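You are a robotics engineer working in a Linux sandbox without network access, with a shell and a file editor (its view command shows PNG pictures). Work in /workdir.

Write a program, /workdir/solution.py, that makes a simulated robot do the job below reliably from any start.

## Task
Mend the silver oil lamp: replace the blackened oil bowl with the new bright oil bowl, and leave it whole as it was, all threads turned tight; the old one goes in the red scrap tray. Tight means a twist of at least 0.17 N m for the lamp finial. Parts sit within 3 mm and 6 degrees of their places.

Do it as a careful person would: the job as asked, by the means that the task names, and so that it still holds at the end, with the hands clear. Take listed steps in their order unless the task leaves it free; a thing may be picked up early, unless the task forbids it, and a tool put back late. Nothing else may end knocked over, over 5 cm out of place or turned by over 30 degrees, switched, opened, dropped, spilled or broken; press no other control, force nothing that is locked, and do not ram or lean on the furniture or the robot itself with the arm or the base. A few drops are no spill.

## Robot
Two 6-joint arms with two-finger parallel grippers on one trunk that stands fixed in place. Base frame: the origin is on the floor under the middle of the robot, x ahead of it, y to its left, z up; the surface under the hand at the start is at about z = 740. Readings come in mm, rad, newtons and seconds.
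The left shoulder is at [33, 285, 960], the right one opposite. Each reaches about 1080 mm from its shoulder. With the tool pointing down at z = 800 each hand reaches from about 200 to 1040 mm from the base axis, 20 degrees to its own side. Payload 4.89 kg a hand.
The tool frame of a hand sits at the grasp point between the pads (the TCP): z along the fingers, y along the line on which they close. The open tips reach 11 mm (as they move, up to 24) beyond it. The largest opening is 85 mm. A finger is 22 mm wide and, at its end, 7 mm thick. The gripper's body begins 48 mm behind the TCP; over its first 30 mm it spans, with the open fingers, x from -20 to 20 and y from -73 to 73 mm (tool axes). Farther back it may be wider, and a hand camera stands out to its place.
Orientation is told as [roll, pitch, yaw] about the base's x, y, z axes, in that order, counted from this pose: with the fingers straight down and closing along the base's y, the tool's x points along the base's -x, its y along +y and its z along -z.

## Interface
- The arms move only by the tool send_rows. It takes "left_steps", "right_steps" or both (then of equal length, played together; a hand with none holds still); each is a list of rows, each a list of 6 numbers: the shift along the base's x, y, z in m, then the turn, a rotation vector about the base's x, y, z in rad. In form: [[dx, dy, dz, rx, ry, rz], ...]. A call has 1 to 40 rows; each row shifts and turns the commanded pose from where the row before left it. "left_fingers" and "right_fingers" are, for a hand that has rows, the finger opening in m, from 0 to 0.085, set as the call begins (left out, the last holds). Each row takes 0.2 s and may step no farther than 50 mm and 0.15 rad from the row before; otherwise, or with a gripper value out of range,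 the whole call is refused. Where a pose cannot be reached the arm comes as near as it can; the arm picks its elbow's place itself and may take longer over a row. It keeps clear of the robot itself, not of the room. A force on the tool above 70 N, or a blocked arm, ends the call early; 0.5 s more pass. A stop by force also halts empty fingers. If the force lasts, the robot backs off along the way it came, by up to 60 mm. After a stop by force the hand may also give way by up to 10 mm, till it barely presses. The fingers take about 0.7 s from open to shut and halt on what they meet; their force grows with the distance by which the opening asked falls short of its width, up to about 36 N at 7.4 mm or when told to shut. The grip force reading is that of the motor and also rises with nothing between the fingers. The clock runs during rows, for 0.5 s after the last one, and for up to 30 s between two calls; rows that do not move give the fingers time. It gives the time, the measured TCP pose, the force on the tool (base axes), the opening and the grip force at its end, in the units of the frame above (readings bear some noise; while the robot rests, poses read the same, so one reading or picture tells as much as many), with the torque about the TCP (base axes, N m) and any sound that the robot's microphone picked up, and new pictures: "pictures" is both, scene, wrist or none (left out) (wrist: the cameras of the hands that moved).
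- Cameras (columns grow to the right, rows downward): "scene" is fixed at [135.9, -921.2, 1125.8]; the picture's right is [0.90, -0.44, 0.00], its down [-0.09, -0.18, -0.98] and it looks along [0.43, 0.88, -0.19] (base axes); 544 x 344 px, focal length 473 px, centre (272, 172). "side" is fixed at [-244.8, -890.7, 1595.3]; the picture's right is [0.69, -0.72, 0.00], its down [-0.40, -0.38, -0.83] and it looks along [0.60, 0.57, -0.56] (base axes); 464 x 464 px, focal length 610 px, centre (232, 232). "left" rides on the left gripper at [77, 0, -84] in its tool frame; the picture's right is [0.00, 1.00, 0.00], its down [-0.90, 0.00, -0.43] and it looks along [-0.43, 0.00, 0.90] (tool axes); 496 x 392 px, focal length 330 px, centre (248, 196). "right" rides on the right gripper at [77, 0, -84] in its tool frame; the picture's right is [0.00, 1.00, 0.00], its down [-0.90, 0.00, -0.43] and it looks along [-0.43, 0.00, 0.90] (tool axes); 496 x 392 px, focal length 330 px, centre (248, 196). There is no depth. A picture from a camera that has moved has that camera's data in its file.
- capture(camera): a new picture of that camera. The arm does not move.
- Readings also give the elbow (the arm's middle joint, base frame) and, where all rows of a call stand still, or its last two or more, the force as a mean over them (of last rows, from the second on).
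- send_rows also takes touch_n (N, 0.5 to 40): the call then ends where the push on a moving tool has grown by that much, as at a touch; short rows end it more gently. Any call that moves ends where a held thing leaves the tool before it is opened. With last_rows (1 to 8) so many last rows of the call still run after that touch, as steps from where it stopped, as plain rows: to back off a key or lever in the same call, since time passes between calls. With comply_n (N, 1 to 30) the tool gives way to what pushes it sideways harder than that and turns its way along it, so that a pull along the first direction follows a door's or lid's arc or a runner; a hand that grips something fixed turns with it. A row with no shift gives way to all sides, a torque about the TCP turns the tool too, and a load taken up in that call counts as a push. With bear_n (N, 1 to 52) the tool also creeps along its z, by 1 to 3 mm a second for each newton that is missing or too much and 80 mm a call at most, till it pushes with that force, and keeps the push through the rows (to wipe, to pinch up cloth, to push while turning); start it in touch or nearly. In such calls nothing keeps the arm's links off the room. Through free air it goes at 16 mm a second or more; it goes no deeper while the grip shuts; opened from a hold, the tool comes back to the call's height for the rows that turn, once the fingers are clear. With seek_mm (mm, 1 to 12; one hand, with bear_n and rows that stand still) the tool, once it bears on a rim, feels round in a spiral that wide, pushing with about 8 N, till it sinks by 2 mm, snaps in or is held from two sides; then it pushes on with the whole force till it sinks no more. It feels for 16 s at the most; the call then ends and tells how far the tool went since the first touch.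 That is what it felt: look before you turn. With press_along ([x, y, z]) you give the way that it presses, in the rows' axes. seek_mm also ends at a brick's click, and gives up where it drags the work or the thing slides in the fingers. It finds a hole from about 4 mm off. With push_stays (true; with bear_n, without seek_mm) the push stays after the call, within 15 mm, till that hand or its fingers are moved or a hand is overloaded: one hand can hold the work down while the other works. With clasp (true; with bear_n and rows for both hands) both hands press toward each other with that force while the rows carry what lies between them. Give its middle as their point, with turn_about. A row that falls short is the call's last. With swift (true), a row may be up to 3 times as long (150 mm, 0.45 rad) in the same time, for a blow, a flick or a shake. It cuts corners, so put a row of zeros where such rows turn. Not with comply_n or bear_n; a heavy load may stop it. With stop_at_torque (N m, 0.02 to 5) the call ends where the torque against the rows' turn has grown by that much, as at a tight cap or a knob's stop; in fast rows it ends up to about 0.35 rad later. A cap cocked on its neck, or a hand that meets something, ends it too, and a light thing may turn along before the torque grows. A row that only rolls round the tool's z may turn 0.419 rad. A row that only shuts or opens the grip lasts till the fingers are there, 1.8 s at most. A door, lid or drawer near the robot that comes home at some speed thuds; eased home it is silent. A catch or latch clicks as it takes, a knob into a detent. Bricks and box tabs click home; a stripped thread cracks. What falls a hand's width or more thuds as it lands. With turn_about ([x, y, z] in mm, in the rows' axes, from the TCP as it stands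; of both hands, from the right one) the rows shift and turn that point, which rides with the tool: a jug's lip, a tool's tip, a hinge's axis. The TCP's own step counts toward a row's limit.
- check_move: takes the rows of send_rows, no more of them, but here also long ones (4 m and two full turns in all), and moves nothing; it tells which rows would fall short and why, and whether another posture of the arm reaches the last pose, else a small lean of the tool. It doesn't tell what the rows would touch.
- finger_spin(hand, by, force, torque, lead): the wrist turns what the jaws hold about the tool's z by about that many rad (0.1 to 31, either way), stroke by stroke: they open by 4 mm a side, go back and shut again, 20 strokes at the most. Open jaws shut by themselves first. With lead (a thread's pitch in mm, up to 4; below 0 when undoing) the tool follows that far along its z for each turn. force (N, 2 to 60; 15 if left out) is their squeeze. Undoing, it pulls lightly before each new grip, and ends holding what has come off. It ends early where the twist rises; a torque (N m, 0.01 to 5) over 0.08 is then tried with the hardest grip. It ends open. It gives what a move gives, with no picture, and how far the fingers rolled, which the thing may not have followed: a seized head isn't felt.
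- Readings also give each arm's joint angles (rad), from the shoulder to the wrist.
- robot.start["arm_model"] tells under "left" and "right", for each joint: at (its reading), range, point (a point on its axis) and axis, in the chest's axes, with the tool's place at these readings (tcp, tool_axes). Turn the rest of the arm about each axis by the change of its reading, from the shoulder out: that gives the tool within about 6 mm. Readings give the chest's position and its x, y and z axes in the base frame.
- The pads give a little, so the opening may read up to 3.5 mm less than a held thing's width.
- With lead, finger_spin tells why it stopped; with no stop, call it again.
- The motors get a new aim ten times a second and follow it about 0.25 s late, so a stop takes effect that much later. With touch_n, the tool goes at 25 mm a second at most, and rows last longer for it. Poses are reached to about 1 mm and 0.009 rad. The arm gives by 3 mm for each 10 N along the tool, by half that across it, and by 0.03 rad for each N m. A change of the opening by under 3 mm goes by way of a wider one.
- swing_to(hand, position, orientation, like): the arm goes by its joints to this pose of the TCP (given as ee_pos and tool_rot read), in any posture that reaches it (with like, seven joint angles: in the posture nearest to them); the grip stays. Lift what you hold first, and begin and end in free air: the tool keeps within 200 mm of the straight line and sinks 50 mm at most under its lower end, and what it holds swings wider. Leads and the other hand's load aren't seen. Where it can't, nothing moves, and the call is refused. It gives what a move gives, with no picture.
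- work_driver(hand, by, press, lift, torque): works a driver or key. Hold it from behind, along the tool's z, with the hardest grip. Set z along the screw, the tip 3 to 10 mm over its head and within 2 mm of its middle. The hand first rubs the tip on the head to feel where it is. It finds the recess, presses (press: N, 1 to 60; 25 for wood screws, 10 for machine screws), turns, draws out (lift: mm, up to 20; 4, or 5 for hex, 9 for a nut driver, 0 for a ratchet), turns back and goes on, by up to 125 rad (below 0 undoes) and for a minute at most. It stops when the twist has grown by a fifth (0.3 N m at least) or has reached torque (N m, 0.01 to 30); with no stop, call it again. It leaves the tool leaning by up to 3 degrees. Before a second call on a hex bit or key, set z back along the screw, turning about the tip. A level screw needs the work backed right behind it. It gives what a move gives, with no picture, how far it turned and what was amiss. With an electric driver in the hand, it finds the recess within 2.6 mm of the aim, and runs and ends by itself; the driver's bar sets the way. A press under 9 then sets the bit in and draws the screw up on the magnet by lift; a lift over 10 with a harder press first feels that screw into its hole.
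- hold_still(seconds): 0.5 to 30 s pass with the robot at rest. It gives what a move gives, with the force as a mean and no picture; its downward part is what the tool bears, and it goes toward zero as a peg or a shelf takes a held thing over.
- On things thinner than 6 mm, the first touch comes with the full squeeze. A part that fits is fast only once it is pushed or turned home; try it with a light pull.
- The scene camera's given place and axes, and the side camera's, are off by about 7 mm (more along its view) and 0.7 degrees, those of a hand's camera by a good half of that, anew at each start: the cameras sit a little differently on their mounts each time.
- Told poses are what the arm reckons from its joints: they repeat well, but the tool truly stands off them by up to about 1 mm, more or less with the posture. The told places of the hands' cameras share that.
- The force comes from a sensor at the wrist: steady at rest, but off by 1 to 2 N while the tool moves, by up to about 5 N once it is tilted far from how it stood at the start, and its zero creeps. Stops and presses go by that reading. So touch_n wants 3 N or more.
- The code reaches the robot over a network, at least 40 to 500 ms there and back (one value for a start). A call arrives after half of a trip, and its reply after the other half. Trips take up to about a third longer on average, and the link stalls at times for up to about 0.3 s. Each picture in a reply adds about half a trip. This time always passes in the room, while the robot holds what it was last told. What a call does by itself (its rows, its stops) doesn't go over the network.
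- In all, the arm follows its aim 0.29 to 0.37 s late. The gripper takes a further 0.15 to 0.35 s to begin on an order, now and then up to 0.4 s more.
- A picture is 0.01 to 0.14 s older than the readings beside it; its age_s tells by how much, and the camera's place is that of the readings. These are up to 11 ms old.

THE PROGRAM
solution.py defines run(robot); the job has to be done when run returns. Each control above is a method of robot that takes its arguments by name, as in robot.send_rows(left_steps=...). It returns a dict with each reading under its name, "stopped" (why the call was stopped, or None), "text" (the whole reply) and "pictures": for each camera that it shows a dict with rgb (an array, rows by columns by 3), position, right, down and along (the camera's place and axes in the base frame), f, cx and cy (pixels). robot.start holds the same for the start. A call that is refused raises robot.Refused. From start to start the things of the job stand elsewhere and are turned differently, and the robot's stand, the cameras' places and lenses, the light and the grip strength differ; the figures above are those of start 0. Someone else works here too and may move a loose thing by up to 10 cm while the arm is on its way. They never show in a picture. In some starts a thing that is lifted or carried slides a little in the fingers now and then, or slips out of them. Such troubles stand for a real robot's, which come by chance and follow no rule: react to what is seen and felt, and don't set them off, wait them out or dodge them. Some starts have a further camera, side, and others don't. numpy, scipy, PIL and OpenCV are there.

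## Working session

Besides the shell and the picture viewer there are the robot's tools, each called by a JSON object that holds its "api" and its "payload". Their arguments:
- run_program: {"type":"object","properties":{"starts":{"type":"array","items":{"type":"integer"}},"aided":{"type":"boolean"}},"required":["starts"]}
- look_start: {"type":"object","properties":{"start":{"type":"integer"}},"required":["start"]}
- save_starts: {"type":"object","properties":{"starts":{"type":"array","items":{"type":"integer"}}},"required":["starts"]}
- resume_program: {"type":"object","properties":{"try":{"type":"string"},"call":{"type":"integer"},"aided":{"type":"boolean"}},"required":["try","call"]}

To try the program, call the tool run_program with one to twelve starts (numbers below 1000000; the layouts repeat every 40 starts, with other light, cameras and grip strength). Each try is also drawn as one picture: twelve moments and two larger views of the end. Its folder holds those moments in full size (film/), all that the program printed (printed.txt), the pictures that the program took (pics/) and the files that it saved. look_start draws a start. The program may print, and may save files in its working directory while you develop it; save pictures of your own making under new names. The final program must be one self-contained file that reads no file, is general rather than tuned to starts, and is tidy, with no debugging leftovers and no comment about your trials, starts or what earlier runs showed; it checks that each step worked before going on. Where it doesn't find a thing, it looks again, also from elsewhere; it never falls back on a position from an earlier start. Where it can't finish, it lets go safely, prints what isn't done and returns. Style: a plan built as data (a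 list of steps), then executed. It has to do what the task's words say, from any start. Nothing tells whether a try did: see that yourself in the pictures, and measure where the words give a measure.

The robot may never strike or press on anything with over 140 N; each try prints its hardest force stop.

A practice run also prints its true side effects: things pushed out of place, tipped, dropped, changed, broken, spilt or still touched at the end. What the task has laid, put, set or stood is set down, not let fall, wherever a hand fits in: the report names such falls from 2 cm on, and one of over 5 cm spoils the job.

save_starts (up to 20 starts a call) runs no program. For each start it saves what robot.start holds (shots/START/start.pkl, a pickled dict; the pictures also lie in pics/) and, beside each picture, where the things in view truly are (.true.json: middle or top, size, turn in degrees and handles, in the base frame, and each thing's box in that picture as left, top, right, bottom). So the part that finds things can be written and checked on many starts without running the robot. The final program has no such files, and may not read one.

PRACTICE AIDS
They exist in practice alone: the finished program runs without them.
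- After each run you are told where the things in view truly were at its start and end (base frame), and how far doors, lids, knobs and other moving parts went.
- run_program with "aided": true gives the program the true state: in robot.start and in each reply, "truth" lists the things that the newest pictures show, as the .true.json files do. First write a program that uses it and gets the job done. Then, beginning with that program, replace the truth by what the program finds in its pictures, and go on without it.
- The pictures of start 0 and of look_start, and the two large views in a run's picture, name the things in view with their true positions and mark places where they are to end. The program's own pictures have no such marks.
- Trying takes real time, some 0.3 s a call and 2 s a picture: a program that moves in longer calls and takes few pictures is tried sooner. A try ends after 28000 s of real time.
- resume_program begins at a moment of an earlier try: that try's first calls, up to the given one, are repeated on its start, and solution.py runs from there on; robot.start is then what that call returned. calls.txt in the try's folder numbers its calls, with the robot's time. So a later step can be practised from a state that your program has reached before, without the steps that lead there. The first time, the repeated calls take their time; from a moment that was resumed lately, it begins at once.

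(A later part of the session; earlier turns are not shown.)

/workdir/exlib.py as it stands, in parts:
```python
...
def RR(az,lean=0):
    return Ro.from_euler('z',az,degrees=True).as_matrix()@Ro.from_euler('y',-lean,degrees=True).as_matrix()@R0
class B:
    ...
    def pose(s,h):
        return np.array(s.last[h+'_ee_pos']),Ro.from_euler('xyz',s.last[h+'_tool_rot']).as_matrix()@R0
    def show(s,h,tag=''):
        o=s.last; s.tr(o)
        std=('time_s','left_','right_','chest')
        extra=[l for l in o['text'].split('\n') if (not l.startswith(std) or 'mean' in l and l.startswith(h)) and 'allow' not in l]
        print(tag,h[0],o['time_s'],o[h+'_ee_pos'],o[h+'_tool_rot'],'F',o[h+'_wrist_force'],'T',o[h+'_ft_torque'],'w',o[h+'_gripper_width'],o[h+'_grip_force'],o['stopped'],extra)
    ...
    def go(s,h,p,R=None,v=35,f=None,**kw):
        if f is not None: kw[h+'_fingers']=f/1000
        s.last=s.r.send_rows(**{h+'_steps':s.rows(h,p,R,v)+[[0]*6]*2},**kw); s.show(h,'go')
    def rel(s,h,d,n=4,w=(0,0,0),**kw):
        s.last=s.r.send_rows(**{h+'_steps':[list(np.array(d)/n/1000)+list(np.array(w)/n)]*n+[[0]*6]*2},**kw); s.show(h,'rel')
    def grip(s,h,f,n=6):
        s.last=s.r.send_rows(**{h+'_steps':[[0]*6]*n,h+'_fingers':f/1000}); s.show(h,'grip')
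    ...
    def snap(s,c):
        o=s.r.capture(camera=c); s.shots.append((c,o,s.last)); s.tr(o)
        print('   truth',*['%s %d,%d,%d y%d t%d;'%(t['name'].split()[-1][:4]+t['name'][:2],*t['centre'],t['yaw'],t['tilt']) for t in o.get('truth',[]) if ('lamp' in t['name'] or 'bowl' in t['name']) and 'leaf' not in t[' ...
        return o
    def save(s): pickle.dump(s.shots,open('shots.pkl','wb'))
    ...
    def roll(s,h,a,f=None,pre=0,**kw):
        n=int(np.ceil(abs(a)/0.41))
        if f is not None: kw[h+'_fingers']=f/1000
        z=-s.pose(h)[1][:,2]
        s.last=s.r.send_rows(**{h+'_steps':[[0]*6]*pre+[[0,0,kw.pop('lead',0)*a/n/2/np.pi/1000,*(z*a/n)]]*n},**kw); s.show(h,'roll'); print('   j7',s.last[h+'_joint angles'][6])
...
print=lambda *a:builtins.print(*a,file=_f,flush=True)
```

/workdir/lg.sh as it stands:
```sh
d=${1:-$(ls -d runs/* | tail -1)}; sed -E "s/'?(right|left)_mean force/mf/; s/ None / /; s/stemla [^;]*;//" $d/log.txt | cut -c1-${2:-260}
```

View /workdir/v/a.png

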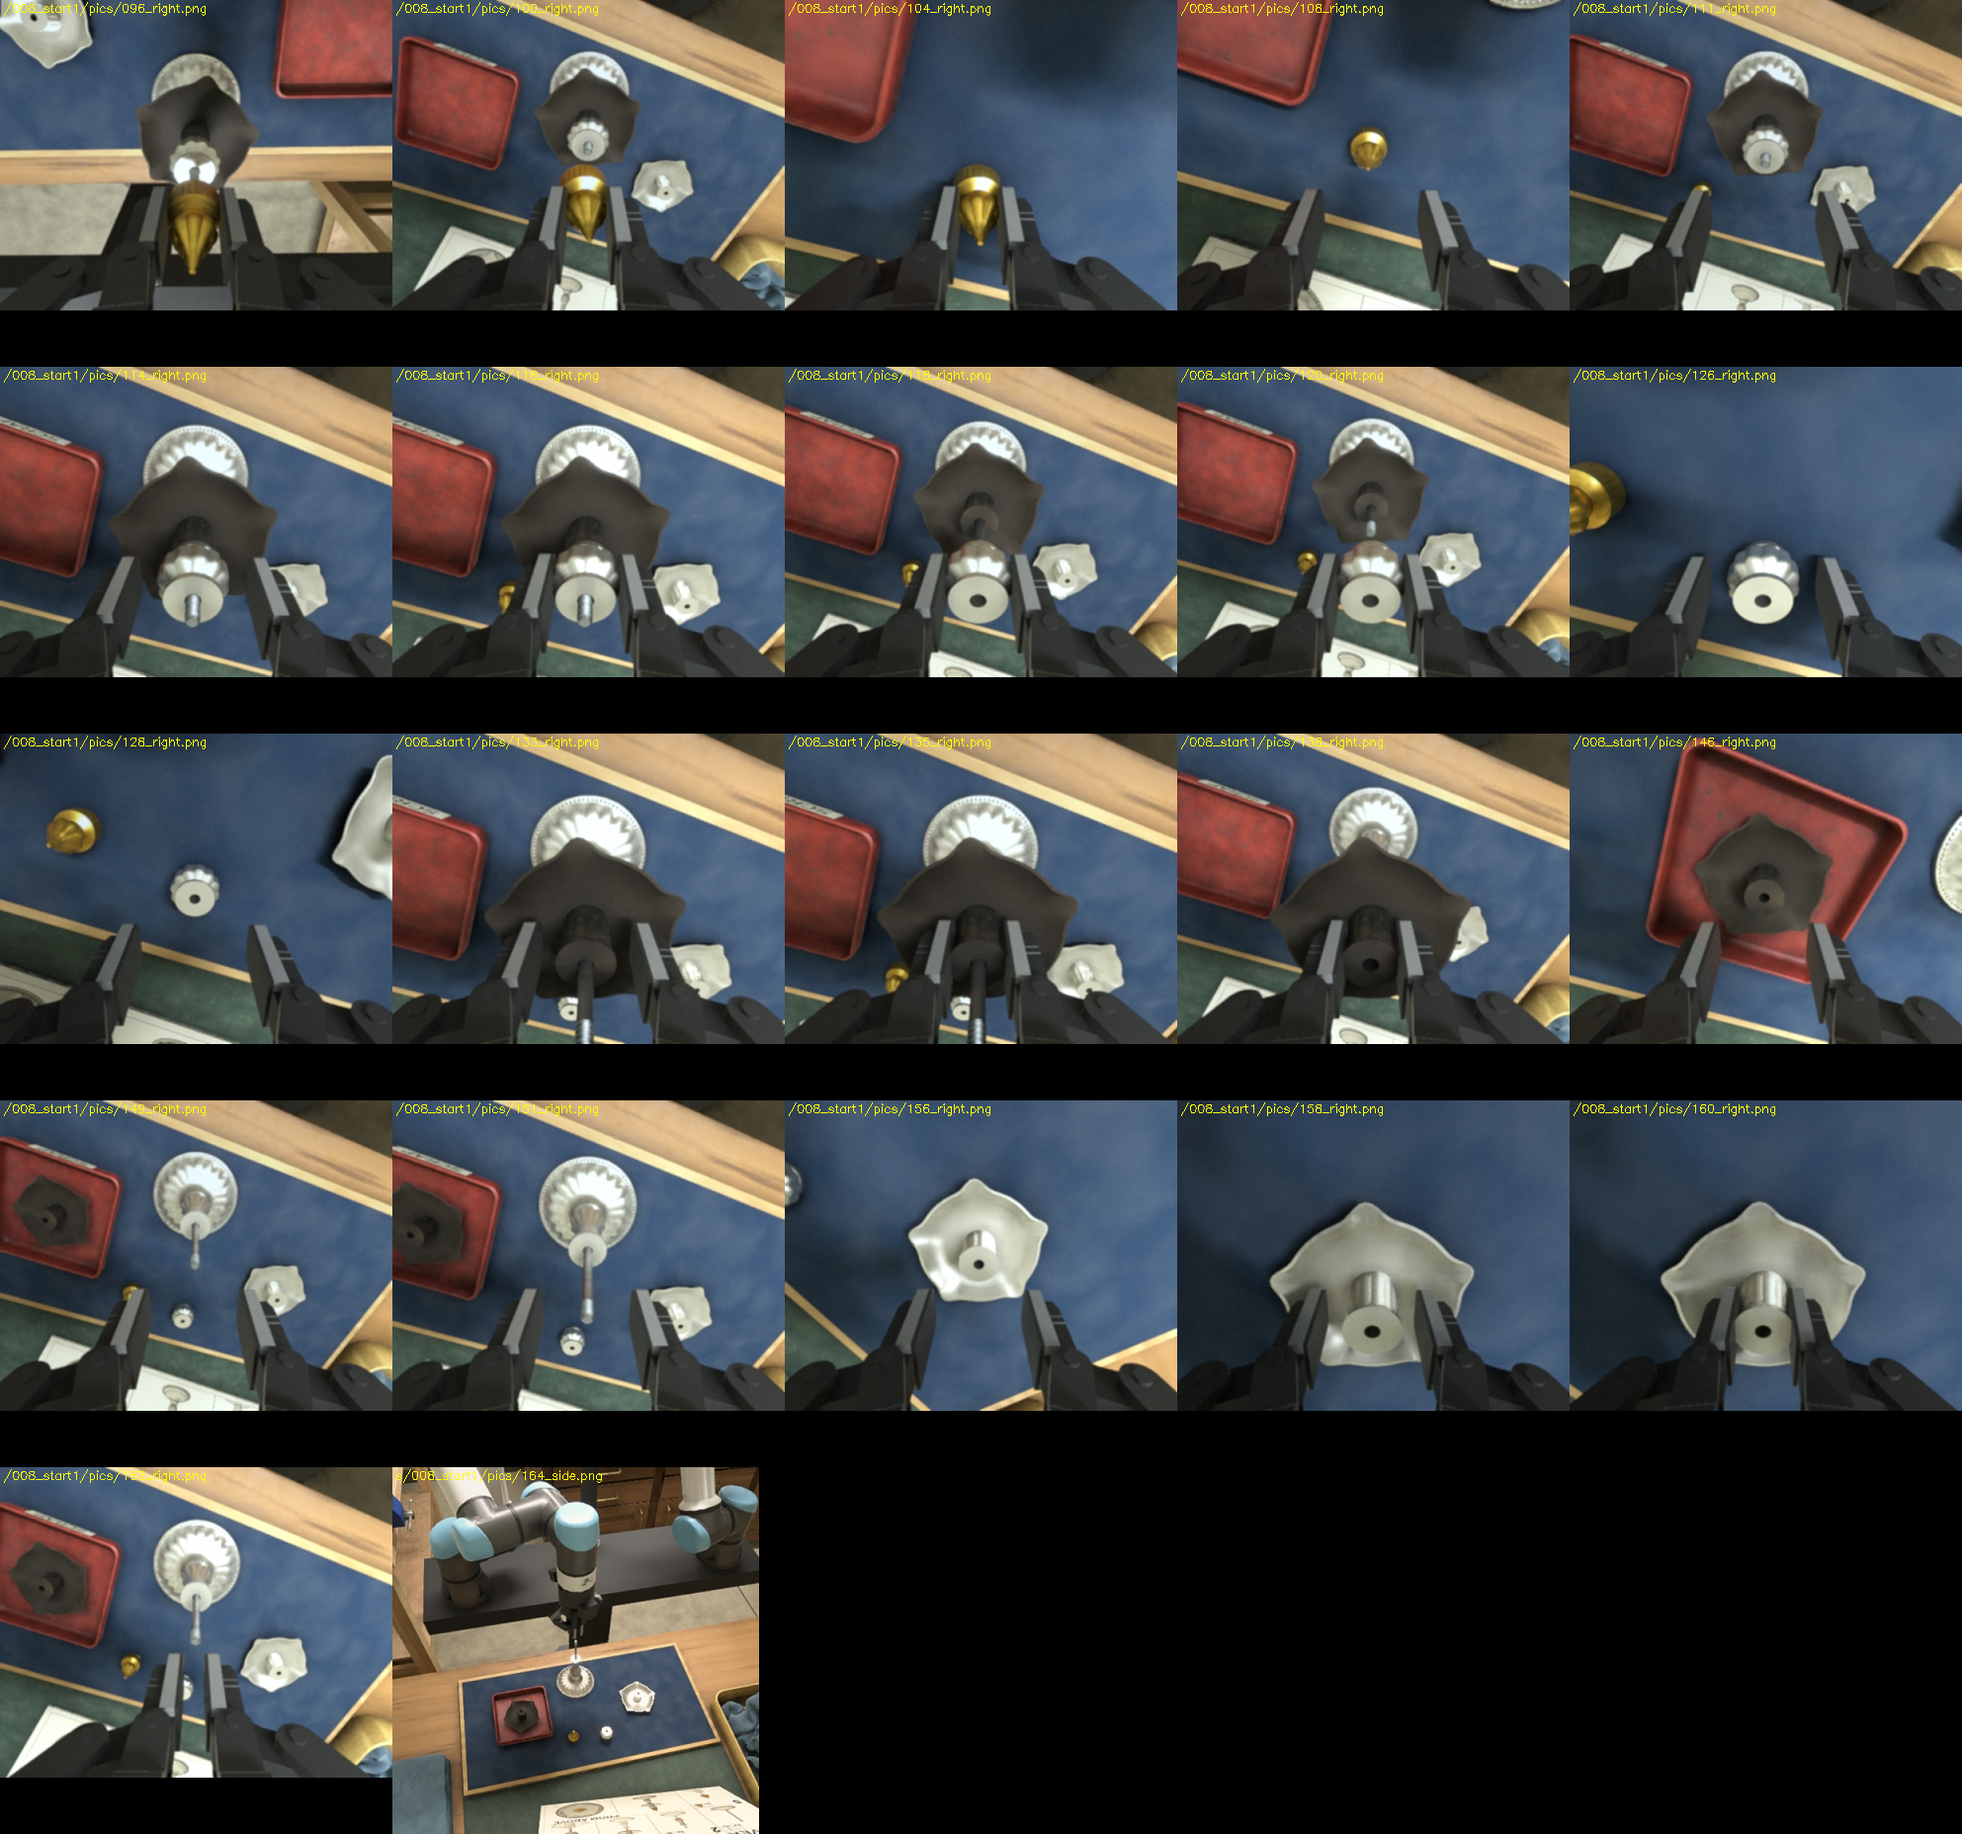

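```bash
cd /workdir; ./lg.sh "" 500 | head -9;  ./lg.sh "" 500 | grep -A5 "grip r 203.6"; grep -n "20[0-9]\.[0-9] s" runs/008_start1/calls.txt
```

```text
rel r 131.0 [427.0, -153.2, 1022.5] [0.0, 0.0, 3.12] F [-0.2, 0.1, -0.5] T [-0.01, -0.03, -0.03] w 19.5 24.6 [mf: [-0.25, -0.04, -0.24]']
roll r 133.1 [427.8, -153.1, 1021.5] [-0.005, 0.002, 0.349] F [-0.1, 0.6, -0.4] T [-0.09, -0.01, -0.02] w 19.5 25.0 []
   j7 -0.019
   truth footla 429,-153,846 y-66 t0;  bowlbr 517,-2,769 y-29 t0; collfl 429,-153,914 y-66 t0; finila 428,-153,1002 y-179 t6; bowlbl 429,-153,883 y-66 t0;
go r 135.3 [590.0, -190.2, 1020.1] [-0.002, -0.003, 0.351] F [-0.2, 0.4, -0.2] T [-0.07, -0.03, -0.02] w 19.5 24.2 [mf: [0.02, 0.31, 0.12]']
go r 137.8 [591.1, -191.1, 792.4] [0.005, -0.004, 0.342] F [-0.9, -3.5, 13.6] T [-0.03, -0.01, -0.01] w 19.5 25.0 [mf: [-0.29, -3.44, 11.84]']
rel r 138.8 [590.5, -190.8, 792.3] [0.005, -0.005, 0.342] F [1.3, -0.1, 1.9] T [-0.01, -0.03, -0.02] w 19.5 24.6 stopped in row 2 (right hand): the force on the tool changed by as much as was asked; the commanded pose now lies on the row's line, as far along as the tool got ["stopped in row 2 (right hand): the force on the tool changed by as much as was asked; the commanded pose now lies on the row's line, as far along as the tool got"]
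   truth footla 429,-153,846 y-66 t0;  bowlbr 517,-2,769 y-29 t0; collfl 429,-153,914 y-66 t0; finila 591,-191,774 y-178 t3; bowlbl 429,-153,883 y-66 t0;
grip r 140.8 [590.4, -190.7, 792.3] [0.007, 0.005, 0.342] F [0.1, 0.3, 0.4] T [-0.06, 0.01, -0.01] w 45.2 0.0 [mf: [0.1, 0.23, 0.44]']
grip r 203.6 [517.3, -1.8, 788.7] [-0.002, 0.002, 0.993] F [0.1, 0.1, 0.2] T [-0.01, 0.03, 0.0] w 23.8 45.2 [mf: [0.08, 0.12, 0.44]']
   truth footla 429,-153,846 y-66 t0;  bowlbr 517,-2,769 y-31 t0; collfl 600,-110,766 y-66 t0; finila 591,-192,773 y-178 t0; bowlbl 506,-310,773 y-66 t0;
go r 206.0 [517.1, -2.0, 990.6] [0.0, 0.003, 1.002] F [-0.3, 0.1, -0.2] T [-0.02, -0.05, -0.02] w 9.8 0.1 stopped in row 8 (right hand): the held thing left the tool; the commanded pose is now the measured one [mf: [-0.98, -0.5, 1.52]', 'stopped in row 8 (right hand): the held thing left the tool; the commanded pose is now the measured one']
go r 208.3 [428.5, -153.2, 989.5] [-0.004, -0.002, 0.353] F [0.6, 0.5, 0.0] T [-0.08, 0.08, -0.02] w 9.8 0.0 [mf: [-0.09, -0.22, 0.11]']
   truth footla 429,-153,846 y-66 t0;  bowlbr 517,-3,769 y-33 t0; collfl 600,-110,766 y-66 t0; finila 591,-192,773 y-178 t0; bowlbl 506,-310,773 y-66 t0;
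   truth footla 429,-153,846 y-66 t0;  bowlbr 517,-3,769 y-33 t0; collfl 600,-110,766 y-66 t0; finila 591,-192,773 y-178 t0; bowlbl 506,-310,773 y-66 t0;
127:127 200.1 s send_rows
128:128 200.1 s capture
129:129 201.6 s send_rows
130:130 201.7 s capture
131:131 203.6 s send_rows
132:132 203.7 s capture
133:133 206.0 s send_rows
134:134 208.3 s send_rows
135:135 208.3 s capture
136:136 208.4 s capture
137:137 209.8 s send_rows
```

```bash
cd /workdir; cat exlib.py > solution.py; cat >> solution.py <<'E'
def run(robot):
    b=B(robot);h='right'
    L=np.array([428.5,-153]);N=np.array([517,-3]);P1=[591,-192];P2=[600,-110];R=RR(20);R2=RR(53)
    def pick(xy,z,R,op,w,zup):
        for i in range(3):
            b.go(h,[*xy,z+60],R,f=op);b.snap(h);b.go(h,[*xy,z],R);b.grip(h,0,3);b.snap(h);b.rel(h,[0,0,30],n=6);b.go(h,[*xy,zup],R)
            if b.last[h+'_gripper_width']>w:return
    pick(N,789,R2,42,20,990)
    b.go(h,[*L,990],R);b.snap(h)
    for off in ([0,0],[1,0],[2,0],[0,1.5],[-2,0],[3,0]):
        print('offset',off)
        b.go(h,[*(L+off),981],R);b.rel(h,[0,0,-16],n=8,touch_n=4);b.snap(h)
        if off==[3,0]:
            if b.last['stopped']:
                b.last=robot.send_rows(right_steps=[[0]*6]*3,bear_n=6,seek_mm=5);b.show(h,'seek');b.snap(h)
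        else: b.go(h,[*(L+off),985],R,v=8)
    print('down')
    b.go(h,[*L,b.pose(h)[0][2]],R);b.go(h,[*L,898],R,v=5,touch_n=5);b.grip(h,42,3);b.snap(h);b.go(h,[*L,1000],R);b.snap(h)
    b.go(h,[*P2,1000],R);pick(P2,781,R,50,25,985);b.go(h,[*L,985],R);b.snap(h)
    for off in ([1,0],[2,0],[0,0]):
        print('collar offset',off)
        b.go(h,[*(L+off),973],R);b.rel(h,[0,0,-16],n=8,touch_n=4);b.snap(h)
        if off!=[0,0]: b.go(h,[*(L+off),976],R,v=8)
    if b.last['stopped']:
        b.last=robot.send_rows(right_steps=[[0]*6]*3,bear_n=6,seek_mm=5);b.show(h,'seek');b.snap(h)
    b.go(h,[*L,925],R,v=5,touch_n=5);b.grip(h,50,3);b.snap(h);b.go(h,[*L,1000],R)
    b.go(h,[*P1,1000],R);pick(P1,777,R,45,22,1000);b.go(h,[*L,1000],R);b.roll(h,np.radians(158));R3=RR(178)
    print('finial')
    for off in ([1,0],[2,0],[0,0]):
        print('finial offset',off)
        b.go(h,[*(L+off),970],R3);b.rel(h,[0,0,-16],n=12,touch_n=3);b.snap(h)
        if off!=[0,0]: b.go(h,[*(L+off),973],R3,v=8)
    b.save()
    for i in range(5):
        b.roll(h,-np.radians(316),bear_n=4,stop_at_torque=0.1);b.snap(h)
        b.roll(h,np.radians(316),f=36,pre=3);b.grip(h,0,3)
    b.save()
E
```

```text
(no output)
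```

{"api": "resume_program", "payload": {"try": "runs/008_start1", "call": 133, "aided": true}}

```text
start 1: the program ran to its end; ended at 377 s after 108 calls; force stops 0; side effects: lamp knop is still touched; lamp finial is still touched; picture: runs/009_start1/film.png
truly, at the start (base frame, mm): lamp foot middle [428.0, -153.0, 846.0], turned -66.0 degrees; lamp stem middle [428.0, -153.0, 825.0], turned -66.0 degrees; bright oil bowl middle [517.0, -2.0, 769.0], turned -29.0 degrees; fluted lamp collar middle [428.0, -153.0, 914.0], turned -66.0 degrees; lamp finial middle [428.0, -153.0, 949.0], turned -66.0 degrees; blackened oil bowl middle [428.0, -153.0, 883.0], turned -66.0 degrees; scrap tray top [505.0, -310.0, 756.0], turned -90.0 degrees; red scrap tray middle [505.0, -310.0, 764.0], turned -90.0 degrees; blue work board middle [515.0, -150.0, 746.0], turned -90.0 degrees
truly, at the end (base frame, mm): lamp foot middle [430.0, -152.0, 846.0], turned -70.0 degrees; lamp stem middle [430.0, -152.0, 825.0], turned -70.0 degrees; bright oil bowl middle [431.0, -152.0, 883.0], turned -74.0 degrees; fluted lamp collar middle [429.0, -152.0, 914.0], turned -80.0 degrees; lamp finial middle [430.0, -152.0, 952.0], turned -44.0 degrees; blackened oil bowl middle [506.0, -310.0, 773.0], turned -68.0 degrees; scrap tray top [505.0, -310.0, 756.0], turned -90.0 degrees; blue work board middle [515.0, -150.0, 746.0], turned -90.0 degrees; red scrap tray middle [505.0, -310.0, 764.0], turned -90.0 degrees; lamp leaflet middle [850.0, -99.0, 873.0], turned -96.0 degrees
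```

```bash
cd /workdir; ./lg.sh "" 1000| sed -E 's/\(right hand\): the force on.*/TOUCH/; s/bowlbl.*//' | grep -v "^go" | cut -c1-250
```

```text
   truth footla 429,-153,846 y-66 t0;  bowlbr 519,-2,769 y-36 t0; collfl 601,-110,766 y-66 t0; finila 590,-190,773 y-178 t0; 
grip r 211.7 [517.3, -3.4, 788.7] [-0.002, 0.002, 0.928] F [-0.5, -0.3, 0.8] T [-0.01, -0.01, -0.02] w 23.0 44.8 [mf: [-0.05, -0.06, 0.53]']
   truth footla 429,-153,846 y-66 t0;  bowlbr 519,-2,769 y-36 t0; collfl 601,-110,766 y-66 t0; finila 590,-190,773 y-178 t0; 
rel r 214.1 [516.8, -3.7, 818.4] [0.0, 0.002, 0.928] F [0.4, 0.0, -1.1] T [0.0, 0.05, -0.03] w 23.0 45.2 [mf: [0.1, 0.13, -1.11]']
   truth footla 429,-153,846 y-66 t0;  bowlbr 431,-152,967 y-70 t0; collfl 601,-110,766 y-66 t0; finila 590,-190,773 y-178 t0; 
offset [0, 0]
rel r 221.0 [428.8, -152.7, 978.4] [-0.005, -0.004, 0.347] F [0.2, 0.0, 0.6] T [0.03, -0.02, 0.0] w 23.0 44.9 stopped in row 4 TOUCH
   truth footla 429,-153,846 y-66 t0;  bowlbr 431,-152,956 y-70 t0; collfl 601,-110,766 y-66 t0; finila 590,-190,773 y-178 t0; 
offset [1, 0]
rel r 225.0 [429.3, -153.5, 978.3] [-0.004, 0.005, 0.347] F [0.2, 0.0, 0.4] T [0.0, -0.02, -0.01] w 23.0 44.4 stopped in row 4 TOUCH
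   truth footla 429,-153,846 y-66 t0;  bowlbr 432,-153,956 y-70 t0; collfl 601,-110,766 y-66 t0; finila 590,-190,773 y-178 t0; 
offset [2, 0]
rel r 229.0 [430.7, -153.8, 978.5] [0.002, -0.002, 0.354] F [0.5, 0.3, 0.5] T [-0.03, 0.05, -0.01] w 23.0 44.7 stopped in row 4 TOUCH
   truth footla 429,-153,846 y-66 t0;  bowlbr 433,-153,956 y-70 t0; collfl 601,-110,766 y-66 t0; finila 590,-190,773 y-178 t0; 
offset [0, 1.5]
rel r 233.0 [428.8, -151.2, 978.4] [0.002, -0.002, 0.346] F [0.4, 0.0, 0.5] T [0.02, 0.02, 0.0] w 23.0 44.5 stopped in row 4 TOUCH
   truth footla 429,-153,846 y-66 t0;  bowlbr 431,-150,956 y-70 t0; collfl 601,-110,766 y-66 t0; finila 590,-190,773 y-178 t0; 
offset [-2, 0]
rel r 238.3 [426.0, -153.5, 965.0] [-0.005, -0.002, 0.345] F [0.4, -0.3, -0.5] T [0.03, 0.05, 0.01] w 23.0 44.9 [mf: [0.25, -0.02, -0.24]']
   truth footla 429,-153,846 y-66 t0;  bowlbr 429,-152,943 y-70 t0; collfl 601,-110,766 y-66 t0; finila 590,-190,773 y-178 t0; 
offset [3, 0]
rel r 242.6 [431.7, -153.0, 978.4] [0.002, -0.004, 0.354] F [0.2, -0.1, 1.1] T [0.0, 0.01, -0.01] w 23.0 44.8 stopped in row 3 TOUCH
   truth footla 429,-153,846 y-66 t0;  bowlbr 434,-152,956 y-70 t0; collfl 601,-110,766 y-66 t0; finila 590,-190,773 y-178 t0; 
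seek r 256.2 [426.3, -154.1, 905.3] [0.0, 0.014, 0.354] F [-0.3, -0.4, -0.5] T [0.06, -0.06, 0.0] w 23.0 44.9 [mf: [-0.07, -0.16, 2.16]', 'the right tool went since the first touch: [-5.3, -1.0, -72.9]']
   truth footla 429,-153,846 y-66 t0;  bowlbr 429,-153,883 y-70 t1; collfl 601,-110,766 y-66 t0; finila 590,-190,773 y-178 t0; 
down
grip r 260.5 [428.4, -152.9, 905.4] [0.0, -0.007, 0.346] F [-0.1, -0.3, 0.6] T [0.04, -0.03, -0.02] w 41.7 0.1 [mf: [-0.99, -0.51, 0.49]']
   truth footla 429,-153,846 y-66 t0;  bowlbr 430,-152,883 y-70 t0; collfl 601,-110,766 y-66 t0; finila 590,-190,773 y-178 t0; 
   truth footla 429,-153,846 y-66 t0;  bowlbr 430,-152,883 y-70 t0; collfl 601,-110,766 y-66 t0; finila 590,-190,773 y-178 t0; 
   truth footla 429,-153,846 y-66 t0;  bowlbr 430,-152,883 y-70 t0; collfl 601,-110,766 y-66 t0; finila 590,-190,773 y-178 t0; 
grip r 270.2 [600.1, -109.9, 781.2] [-0.002, 0.004, 0.345] F [0.9, -0.2, 0.9] T [-0.03, 0.08, -0.01] w 30.8 44.5 [mf: [0.47, -0.1, 0.78]']
   truth footla 429,-153,846 y-66 t0;  bowlbr 430,-152,883 y-70 t0; collfl 601,-109,766 y-67 t0; finila 590,-190,773 y-178 t0; 
rel r 272.6 [599.4, -110.2, 811.3] [0.0, 0.004, 0.345] F [0.3, 0.1, -0.7] T [-0.01, 0.04, -0.02] w 30.8 44.8 [mf: [0.08, -0.05, -0.49]']
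   truth footla 429,-153,846 y-66 t0;  bowlbr 430,-152,883 y-70 t0; collfl 430,-153,970 y-67 t0; finila 590,-190,773 y-178 t0; 
collar offset [1, 0]
rel r 279.8 [429.8, -152.8, 968.2] [0.0, -0.007, 0.347] F [0.4, 0.6, 0.8] T [-0.08, 0.04, -0.01] w 30.8 45.2 stopped in row 4 TOUCH
   truth footla 429,-153,846 y-66 t0;  bowlbr 430,-152,883 y-70 t0; collfl 431,-152,953 y-67 t0; finila 590,-190,773 y-178 t0; 
collar offset [2, 0]
rel r 284.0 [431.4, -153.3, 968.4] [0.0, 0.002, 0.347] F [0.0, 0.4, 0.8] T [-0.03, -0.02, 0.0] w 30.8 45.2 stopped in row 5 TOUCH
   truth footla 429,-153,846 y-66 t0;  bowlbr 430,-152,883 y-70 t0; collfl 433,-153,953 y-67 t0; finila 590,-190,773 y-178 t0; 
collar offset [0, 0]
rel r 288.4 [428.1, -152.9, 966.8] [0.0, -0.005, 0.347] F [-1.6, 0.2, -0.7] T [-0.02, 0.03, 0.01] w 30.8 44.6 stopped in row 5 TOUCH
   truth footla 429,-153,846 y-66 t0;  bowlbr 430,-152,883 y-70 t0; collfl 430,-152,952 y-67 t0; finila 590,-190,773 y-178 t0; 
seek r 295.9 [427.9, -152.9, 928.9] [0.0, -0.007, 0.347] F [0.0, 0.5, 0.4] T [-0.05, 0.01, 0.0] w 30.8 45.2 stopped in row 3 (right hand): it sank and bears again, or is held from two sides; the commanded pose is now the measured one [mf: [-1.69, 0.0
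   truth footla 429,-153,846 y-66 t0;  bowlbr 430,-152,883 y-70 t0; collfl 430,-152,914 y-67 t0; finila 590,-190,773 y-178 t0; 
grip r 298.7 [427.9, -152.8, 929.0] [0.0, -0.007, 0.347] F [0.0, 0.1, 0.4] T [-0.01, -0.01, 0.0] w 50.3 0.1 [mf: [0.13, 0.14, 0.3]']
   truth footla 429,-153,846 y-66 t0;  bowlbr 430,-152,883 y-70 t0; collfl 430,-152,914 y-67 t0; finila 590,-190,773 y-178 t0; 
   truth footla 429,-153,846 y-66 t0;  bowlbr 430,-152,883 y-70 t0; collfl 430,-152,914 y-67 t0; finila 590,-190,773 y-178 t0; 
grip r 308.1 [591.0, -191.9, 777.1] [0.0, 0.005, 0.347] F [0.0, 0.4, 1.2] T [-0.01, -0.01, -0.01] w 24.2 45.0 [mf: [0.06, 0.47, 0.69]']
   truth footla 429,-153,846 y-66 t0;  bowlbr 430,-152,883 y-70 t0; collfl 430,-152,914 y-67 t0; finila 591,-192,773 y-177 t0; 
rel r 310.5 [590.8, -192.0, 806.7] [0.0, 0.005, 0.347] F [0.0, 0.3, -0.1] T [-0.03, -0.02, -0.02] w 24.2 45.0 [mf: [0.01, 0.24, -0.17]']
roll r 317.0 [428.5, -153.6, 999.3] [0.005, 0.002, 3.102] F [-0.4, 0.5, -0.4] T [-0.06, -0.07, 0.0] w 24.2 44.5 []
   j7 -2.772
finial
finial offset [1, 0]
rel r 320.7 [429.6, -152.5, 961.1] [0.005, 0.0, 3.11] F [0.0, 0.4, 1.0] T [-0.06, -0.02, 0.0] w 24.2 44.9 stopped in row 9 TOUCH
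   truth footla 429,-153,846 y-66 t0;  bowlbr 430,-152,883 y-70 t0; collfl 430,-152,914 y-67 t0; finila 431,-152,960 y-19 t0; 
finial offset [2, 0]
rel r 326.0 [430.8, -153.2, 961.2] [-0.003, -0.001, 3.11] F [-0.1, 0.3, 0.8] T [-0.05, -0.02, 0.01] w 24.2 44.7 stopped in row 9 TOUCH
   truth footla 429,-153,846 y-66 t0;  bowlbr 430,-152,883 y-70 t0; collfl 430,-152,914 y-67 t0; finila 433,-153,960 y-19 t0; 
finial offset [0, 0]
rel r 331.3 [429.1, -152.9, 960.6] [-0.002, -0.003, 3.103] F [-0.7, 0.0, 0.5] T [-0.02, -0.02, 0.0] w 24.2 44.8 stopped in row 9 TOUCH
   truth footla 429,-153,846 y-66 t0;  bowlbr 430,-152,883 y-70 t0; collfl 430,-152,914 y-67 t0; finila 431,-152,960 y-20 t0; 
roll r 335.6 [427.3, -153.0, 955.2] [-0.002, 0.0, -2.414] F [-3.2, -1.0, 4.4] T [-0.06, 0.05, 0.02] w 24.2 44.4 []
   j7 2.742
   truth footla 429,-152,846 y-67 t0;  bowlbr 429,-152,883 y-71 t0; collfl 429,-152,914 y-69 t0; finila 429,-152,955 y24 t0; 
roll r 340.6 [429.0, -152.2, 954.3] [-0.005, 0.002, 3.11] F [0.6, 0.6, 0.2] T [-0.08, 0.06, 0.0] w 36.7 0.1 []
   j7 -2.782
grip r 342.4 [429.0, -152.5, 954.5] [-0.005, 0.004, 3.108] F [0.2, 1.5, 0.4] T [-0.05, -0.01, 0.0] w 24.6 44.7 [mf: [0.14, 1.44, 0.23]']
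roll r 346.3 [429.4, -152.2, 953.9] [0.0, 0.002, -2.412] F [1.2, 3.2, 2.2] T [0.02, -0.02, 0.02] w 24.6 44.5 []
   j7 2.74
   truth footla 429,-152,846 y-69 t0;  bowlbr 430,-152,883 y-73 t0; collfl 430,-152,914 y-70 t0; finila 429,-153,954 y67 t0; 
roll r 351.8 [428.8, -152.6, 953.0] [-0.002, 0.005, 3.106] F [-0.2, 0.2, 0.1] T [-0.01, -0.04, -0.01] w 35.9 0.0 []
   j7 -2.779
grip r 353.7 [429.1, -151.8, 952.8] [-0.002, 0.003, 3.106] F [0.2, 2.9, 0.1] T [-0.05, -0.02, -0.01] w 25.0 45.3 [mf: [-0.03, 2.21, 0.13]']
roll r 357.6 [429.2, -151.9, 952.0] [0.0, 0.002, -2.407] F [-2.3, 2.9, 5.5] T [-0.1, 0.05, 0.02] w 25.0 45.1 []
   j7 2.737
   truth footla 430,-152,846 y-69 t0;  bowlbr 431,-151,883 y-73 t0; collfl 431,-151,914 y-71 t0; finila 430,-152,953 y110 t0; 
roll r 362.6 [428.9, -153.1, 950.6] [0.0, 0.002, 3.109] F [-0.1, 0.6, 0.2] T [-0.09, -0.03, 0.0] w 36.3 0.1 []
   j7 -2.78
grip r 364.5 [428.9, -152.3, 950.7] [-0.002, 0.002, 3.109] F [0.3, 3.0, 0.6] T [-0.02, 0.01, -0.01] w 25.0 44.9 [mf: [0.12, 2.26, 0.37]']
roll r 366.6 [429.2, -152.6, 950.5] [0.007, 0.003, 0.934] F [0.8, -0.3, 0.7] T [0.07, 0.02, 0.0] w 25.0 44.4 stopped in row 7 (right hand): the torque grew by the amount asked; the commanded pose is now the measured one ['stopped in row 7 (right hand
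   j7 -0.607
   truth footla 430,-152,846 y-70 t0;  bowlbr 431,-152,883 y-74 t0; collfl 429,-153,914 y-75 t0; finila 430,-152,952 y-14 t0; 
roll r 369.8 [428.7, -151.5, 950.7] [-0.004, -0.005, -2.894] F [0.4, -0.3, 0.1] T [0.05, 0.05, -0.01] w 36.3 0.1 ['right hand out of reach, approached as far as the arm can: row 10 (row 10: joint 6 at its end (1 is at the shoulder); short by 1.0 mm a
   j7 -3.061
grip r 371.5 [429.3, -152.2, 950.5] [-0.004, -0.005, -2.894] F [0.5, -2.6, 0.2] T [-0.02, -0.04, -0.02] w 24.6 45.1 [mf: [0.68, -2.07, 0.38]']
roll r 372.7 [429.3, -152.4, 950.5] [0.002, -0.006, 2.829] F [0.2, 0.3, 0.7] T [-0.14, -0.01, -0.01] w 24.6 44.4 stopped in row 3 (right hand): the torque grew by the amount asked; the commanded pose is now the measured one ['stopped in row 3 (right 
   j7 -2.501
   truth footla 430,-152,846 y-70 t0;  bowlbr 431,-152,883 y-74 t0; collfl 429,-152,914 y-80 t0; finila 430,-152,952 y-44 t0; 
roll r 374.9 [429.0, -151.7, 950.5] [0.002, -0.007, -2.893] F [0.4, 0.0, 0.3] T [0.0, 0.04, -0.01] w 36.3 0.1 ['right hand out of reach, approached as far as the arm can: row 5 (row 5: joint 6 at its end (1 is at the shoulder); short by 1.0 mm and 0.
   j7 -3.058
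grip r 376.6 [429.3, -152.1, 950.6] [0.002, -0.005, -2.894] F [0.9, -2.8, 0.3] T [0.04, 0.04, -0.01] w 24.6 45.0 [mf: [0.88, -1.85, 0.53]']
```

```bash
cd /workdir; tail -2 runs/009_start1/calls.txt; cat exlib.py > solution.py; cat >> solution.py <<'E'
def run(robot):
    b=B(robot);h='right'
    L=np.array([429.6,-152.2]);R3=RR(178)
    b.grip(h,36,3)
    z=956
    for i in range(5):
        b.go(h,[*L,z],R3);b.grip(h,0,3)
        b.last=robot.send_rows(right_steps=[[0,0,-0.14/6.283/1000,0,0,-0.14]]*39,stop_at_torque=0.09);b.show(h,'turn');b.snap(h)
        j=b.last[h+'_joint angles'][6];z-=(j+2.78)/6.283
        st=b.last['stopped']
        b.roll(h,j+2.78,f=36,pre=3)
        if st: break
    b.go(h,[*L,953],R3);b.grip(h,0,3)
    b.rel(h,[0,0,0],n=3,w=(0,0,0.03));b.rel(h,[0,0,0],n=3,w=(0,0,0.03));b.rel(h,[0,0,0],n=3,w=(0,0,0.5));b.snap(h)
    for i in range(24):
        b.rel(h,[0,0,0],n=1,w=(0,0,-0.05))
        if i%2: b.snap(h)
        if abs(b.last[h+'_ft_torque'][2])>0.9: break
    b.save()
E
```

```text
240 374.9 s send_rows
241 376.6 s send_rows
```

{"api": "resume_program", "payload": {"try": "runs/009_start1", "call": 241, "aided": true}}

```text
start 1: the program ran to its end; ended at 490 s after 58 calls; force stops 0; side effects: lamp finial is still touched; picture: runs/010_start1/film.png
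truly, at the start (base frame, mm): lamp foot middle [428.0, -153.0, 846.0], turned -66.0 degrees; lamp stem middle [428.0, -153.0, 825.0], turned -66.0 degrees; bright oil bowl middle [517.0, -2.0, 769.0], turned -29.0 degrees; fluted lamp collar middle [428.0, -153.0, 914.0], turned -66.0 degrees; lamp finial middle [428.0, -153.0, 949.0], turned -66.0 degrees; blackened oil bowl middle [428.0, -153.0, 883.0], turned -66.0 degrees; scrap tray top [505.0, -310.0, 756.0], turned -90.0 degrees; red scrap tray middle [505.0, -310.0, 764.0], turned -90.0 degrees; blue work board middle [515.0, -150.0, 746.0], turned -90.0 degrees
truly, at the end (base frame, mm): lamp foot middle [429.0, -149.0, 846.0], turned -88.0 degrees; lamp stem middle [429.0, -149.0, 825.0], turned -89.0 degrees; bright oil bowl middle [429.0, -149.0, 883.0], turned -91.0 degrees; fluted lamp collar middle [429.0, -149.0, 914.0], turned -45.0 degrees; lamp finial middle [429.0, -149.0, 949.0], turned 54.0 degrees; blackened oil bowl middle [505.0, -310.0, 773.0], turned -68.0 degrees; scrap tray top [505.0, -310.0, 756.0], turned -90.0 degrees; blue work board middle [515.0, -150.0, 746.0], turned -90.0 degrees; red scrap tray middle [505.0, -310.0, 764.0], turned -90.0 degrees; lamp leaflet middle [850.0, -99.0, 873.0], turned -96.0 degrees
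```

```bash
cd /workdir; ./lg.sh "" 1000| sed -E 's/\(right hand\): the (force on|torque).*/TOUCH/; s/bowlbl.*//; s/\[mf.*//' | grep -v "^go" | cut -c1-200
```

```text
grip r 405.5 [426.7, -153.6, 947.2] [0.008, 0.0, 3.11] F [0.0, 0.3, 0.4] T [-0.02, -0.01, -0.01] w 35.5 0.0 
grip r 408.7 [429.7, -153.0, 955.7] [0.002, -0.003, 3.102] F [0.3, -2.5, 0.2] T [-0.05, -0.08, -0.02] w 24.6 44.9 
turn r 417.2 [429.7, -151.7, 955.6] [-0.001, 0.0, -2.353] F [2.6, 1.7, 0.2] T [-0.04, -0.1, 0.01] w 24.6 45.0 []
   truth footla 430,-152,846 y-69 t1;  bowlbr 430,-152,884 y-71 t1; collfl 429,-153,915 y-25 t1; finila 429,-153,951 y-115 t1; 
roll r 421.8 [429.2, -151.9, 955.7] [-0.005, -0.003, 3.107] F [0.1, 0.3, 0.2] T [-0.03, 0.0, -0.01] w 35.9 0.0 []
   j7 -2.779
grip r 424.9 [429.5, -151.9, 955.5] [0.003, 0.0, 3.103] F [0.5, 3.1, 0.2] T [-0.07, 0.05, -0.02] w 25.0 45.1 
turn r 433.4 [429.9, -152.4, 954.7] [0.004, -0.004, -2.353] F [-0.4, 0.2, 0.3] T [-0.01, -0.03, 0.01] w 25.0 45.0 []
   truth footla 431,-152,846 y-69 t0;  bowlbr 431,-152,883 y-71 t0; collfl 431,-152,914 y-26 t0; finila 431,-152,949 y-68 t0; 
roll r 437.8 [430.0, -152.3, 954.7] [0.002, 0.007, 3.109] F [0.3, 0.2, 0.1] T [-0.03, 0.02, -0.01] w 35.5 0.1 []
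   j7 -2.779
grip r 441.0 [429.2, -152.1, 954.8] [0.003, -0.002, 3.11] F [0.4, 2.3, 0.6] T [0.03, 0.03, -0.01] w 25.0 44.7 
turn r 446.6 [428.8, -152.8, 954.2] [0.002, -0.002, -0.222] F [-0.5, 0.1, 0.0] T [0.04, 0.04, -0.12] w 25.0 45.3 stopped in row 25 TOUCH
   truth footla 429,-152,846 y-76 t0;  bowlbr 429,-152,883 y-78 t0; collfl 429,-152,914 y-32 t0; finila 429,-152,949 y102 t0; 
roll r 450.2 [428.8, -152.7, 954.2] [-0.005, 0.002, 3.11] F [-0.1, 0.1, 0.3] T [0.0, -0.04, -0.01] w 36.7 0.1 []
   j7 -2.786
grip r 453.2 [429.6, -152.4, 953.4] [0.004, 0.006, 3.11] F [0.1, -0.4, 1.0] T [-0.07, 0.01, 0.01] w 25.0 45.2 
rel r 454.9 [429.6, -152.4, 953.3] [0.003, 0.004, 3.133] F [-0.3, 0.1, 0.3] T [0.03, -0.04, -0.08] w 25.0 45.2 
rel r 456.6 [429.6, -152.3, 953.3] [0.003, 0.004, -3.12] F [0.3, 0.4, 0.5] T [-0.03, 0.0, -0.05] w 25.0 44.8 
rel r 457.7 [429.5, -151.9, 953.4] [0.005, 0.004, -2.892] F [0.9, -2.3, 0.7] T [0.0, 0.0, -0.02] w 25.0 45.0 ['right hand out of reach, approached as far as the arm can: row 2 (row 2: joint 6 at its e
   truth footla 429,-152,846 y-76 t0;  bowlbr 429,-152,883 y-78 t0; collfl 429,-152,914 y-32 t0; finila 429,-152,949 y118 t0; 
rel r 459.1 [429.2, -151.8, 953.3] [0.005, 0.003, -2.932] F [0.8, -2.7, 0.4] T [-0.03, -0.03, 0.02] w 25.0 44.6 
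rel r 460.4 [429.0, -151.7, 953.4] [0.007, 0.003, -2.986] F [0.7, -2.4, 0.7] T [-0.1, -0.01, 0.02] w 25.0 44.7 
   truth footla 428,-152,846 y-76 t0;  bowlbr 429,-152,883 y-78 t0; collfl 429,-151,914 y-33 t0; finila 428,-152,949 y112 t0; 
rel r 461.7 [428.7, -151.6, 953.4] [0.007, 0.003, -3.032] F [0.6, -2.8, 0.9] T [-0.06, 0.03, 0.01] w 25.0 45.0 
rel r 463.0 [428.9, -151.7, 953.4] [0.007, 0.002, -3.084] F [-1.9, -1.9, 0.8] T [0.02, 0.03, 0.03] w 25.0 44.9 
   truth footla 428,-152,846 y-77 t0;  bowlbr 429,-152,883 y-79 t0; collfl 429,-151,914 y-33 t0; finila 428,-151,949 y107 t0; 
rel r 464.4 [428.8, -151.2, 953.5] [0.004, 0.0, -3.131] F [-3.2, 0.1, 0.7] T [0.06, 0.01, 0.01] w 25.0 44.9 
rel r 465.7 [428.9, -150.4, 953.6] [0.002, 0.0, 3.101] F [-3.1, -0.5, 0.7] T [0.08, -0.07, 0.03] w 25.0 45.1 
   truth footla 427,-150,846 y-79 t0;  bowlbr 428,-150,883 y-81 t0; collfl 428,-150,914 y-36 t0; finila 428,-150,949 y101 t0; 
rel r 467.1 [428.6, -150.5, 953.5] [0.002, 0.002, 3.053] F [-2.9, 1.1, 0.7] T [-0.01, -0.06, 0.03] w 25.0 44.5 
rel r 468.4 [429.9, -150.1, 953.4] [0.003, 0.002, 3.002] F [0.0, 2.8, 0.3] T [-0.06, -0.07, 0.02] w 25.0 45.0 
   truth footla 429,-149,846 y-81 t0;  bowlbr 429,-150,883 y-84 t0; collfl 429,-149,914 y-38 t0; finila 429,-150,949 y96 t0; 
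rel r 469.7 [430.2, -151.4, 953.4] [0.003, 0.003, 2.949] F [3.6, 0.5, 0.6] T [-0.12, -0.01, 0.04] w 25.0 44.4 
rel r 471.0 [428.9, -151.7, 953.3] [0.005, 0.004, 2.901] F [-1.3, -0.8, 0.2] T [-0.03, -0.03, 0.09] w 25.0 44.9 
   truth footla 428,-151,846 y-85 t0;  bowlbr 428,-151,883 y-87 t0; collfl 429,-151,914 y-42 t0; finila 428,-151,949 y90 t0; 
rel r 472.4 [429.5, -150.6, 953.3] [0.005, 0.004, 2.848] F [-0.2, 0.0, 0.7] T [-0.02, -0.04, 0.08] w 25.0 45.2 
rel r 473.7 [429.4, -150.7, 953.3] [0.005, 0.003, 2.801] F [-0.1, -0.2, 0.3] T [0.03, -0.02, 0.11] w 25.0 44.6 
   truth footla 428,-150,846 y-86 t0;  bowlbr 429,-150,883 y-89 t0; collfl 429,-150,914 y-43 t0; finila 428,-150,949 y84 t0; 
rel r 475.1 [429.4, -150.8, 953.3] [0.005, 0.004, 2.75] F [0.3, -0.3, 0.4] T [0.0, 0.05, 0.08] w 25.0 45.0 
rel r 476.4 [429.4, -150.9, 953.3] [0.003, 0.002, 2.702] F [-0.3, -0.1, 0.4] T [-0.04, 0.0, 0.09] w 25.0 44.5 
   truth footla 428,-150,846 y-86 t0;  bowlbr 429,-150,883 y-89 t0; collfl 429,-150,914 y-43 t0; finila 428,-150,949 y79 t0; 
rel r 477.8 [429.3, -150.9, 953.3] [0.004, 0.002, 2.65] F [-0.2, -0.4, 0.2] T [0.01, -0.01, 0.09] w 25.0 44.4 
rel r 479.0 [429.3, -151.0, 953.3] [0.004, 0.002, 2.599] F [-0.1, 0.0, 0.2] T [-0.05, -0.03, 0.17] w 25.0 44.9 
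   truth footla 428,-150,846 y-86 t0;  bowlbr 429,-150,883 y-89 t0; collfl 429,-150,914 y-43 t0; finila 428,-150,949 y73 t0; 
rel r 480.4 [429.2, -151.1, 953.3] [0.003, 0.002, 2.557] F [0.1, 0.0, 0.2] T [-0.01, 0.0, 0.2] w 25.0 45.0 
rel r 481.7 [429.3, -151.4, 953.4] [0.003, 0.001, 2.505] F [-0.2, -0.2, 0.2] T [-0.01, -0.06, 0.19] w 25.0 44.6 
   truth footla 428,-150,846 y-86 t0;  bowlbr 429,-150,883 y-89 t0; collfl 429,-150,914 y-43 t0; finila 428,-150,949 y68 t0; 
rel r 483.1 [429.2, -151.4, 953.4] [0.005, 0.002, 2.454] F [-0.4, -0.3, 0.9] T [-0.03, -0.02, 0.21] w 25.0 44.9 
rel r 484.4 [429.2, -151.5, 953.4] [0.005, 0.002, 2.403] F [0.0, 0.0, 0.6] T [-0.06, 0.03, 0.22] w 25.0 45.3 
   truth footla 428,-150,846 y-86 t0;  bowlbr 429,-150,883 y-89 t0; collfl 429,-150,914 y-43 t0; finila 428,-150,949 y62 t0; 
rel r 485.8 [429.4, -150.8, 953.3] [0.005, 0.002, 2.356] F [1.5, 1.5, 0.1] T [-0.02, 0.04, 0.19] w 25.0 45.1 
rel r 487.1 [429.4, -150.9, 953.3] [0.007, 0.002, 2.304] F [0.1, -0.2, 0.4] T [0.01, 0.01, 0.29] w 25.0 44.5 
   truth footla 429,-149,846 y-88 t0;  bowlbr 429,-149,883 y-90 t0; collfl 429,-149,914 y-45 t0; finila 429,-149,949 y57 t0; 
rel r 488.5 [429.3, -150.9, 953.3] [0.007, 0.002, 2.26] F [-0.1, 0.0, 0.4] T [-0.02, 0.06, 0.3] w 25.0 44.9 
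rel r 489.8 [429.2, -150.9, 953.3] [0.007, 0.0, 2.203] F [-0.4, 0.0, 0.8] T [-0.05, 0.08, 0.25] w 25.0 44.4 
   truth footla 429,-149,846 y-88 t0;  bowlbr 429,-149,883 y-91 t0; collfl 430,-149,914 y-45 t0; finila 429,-149,949 y54 t0; 
```

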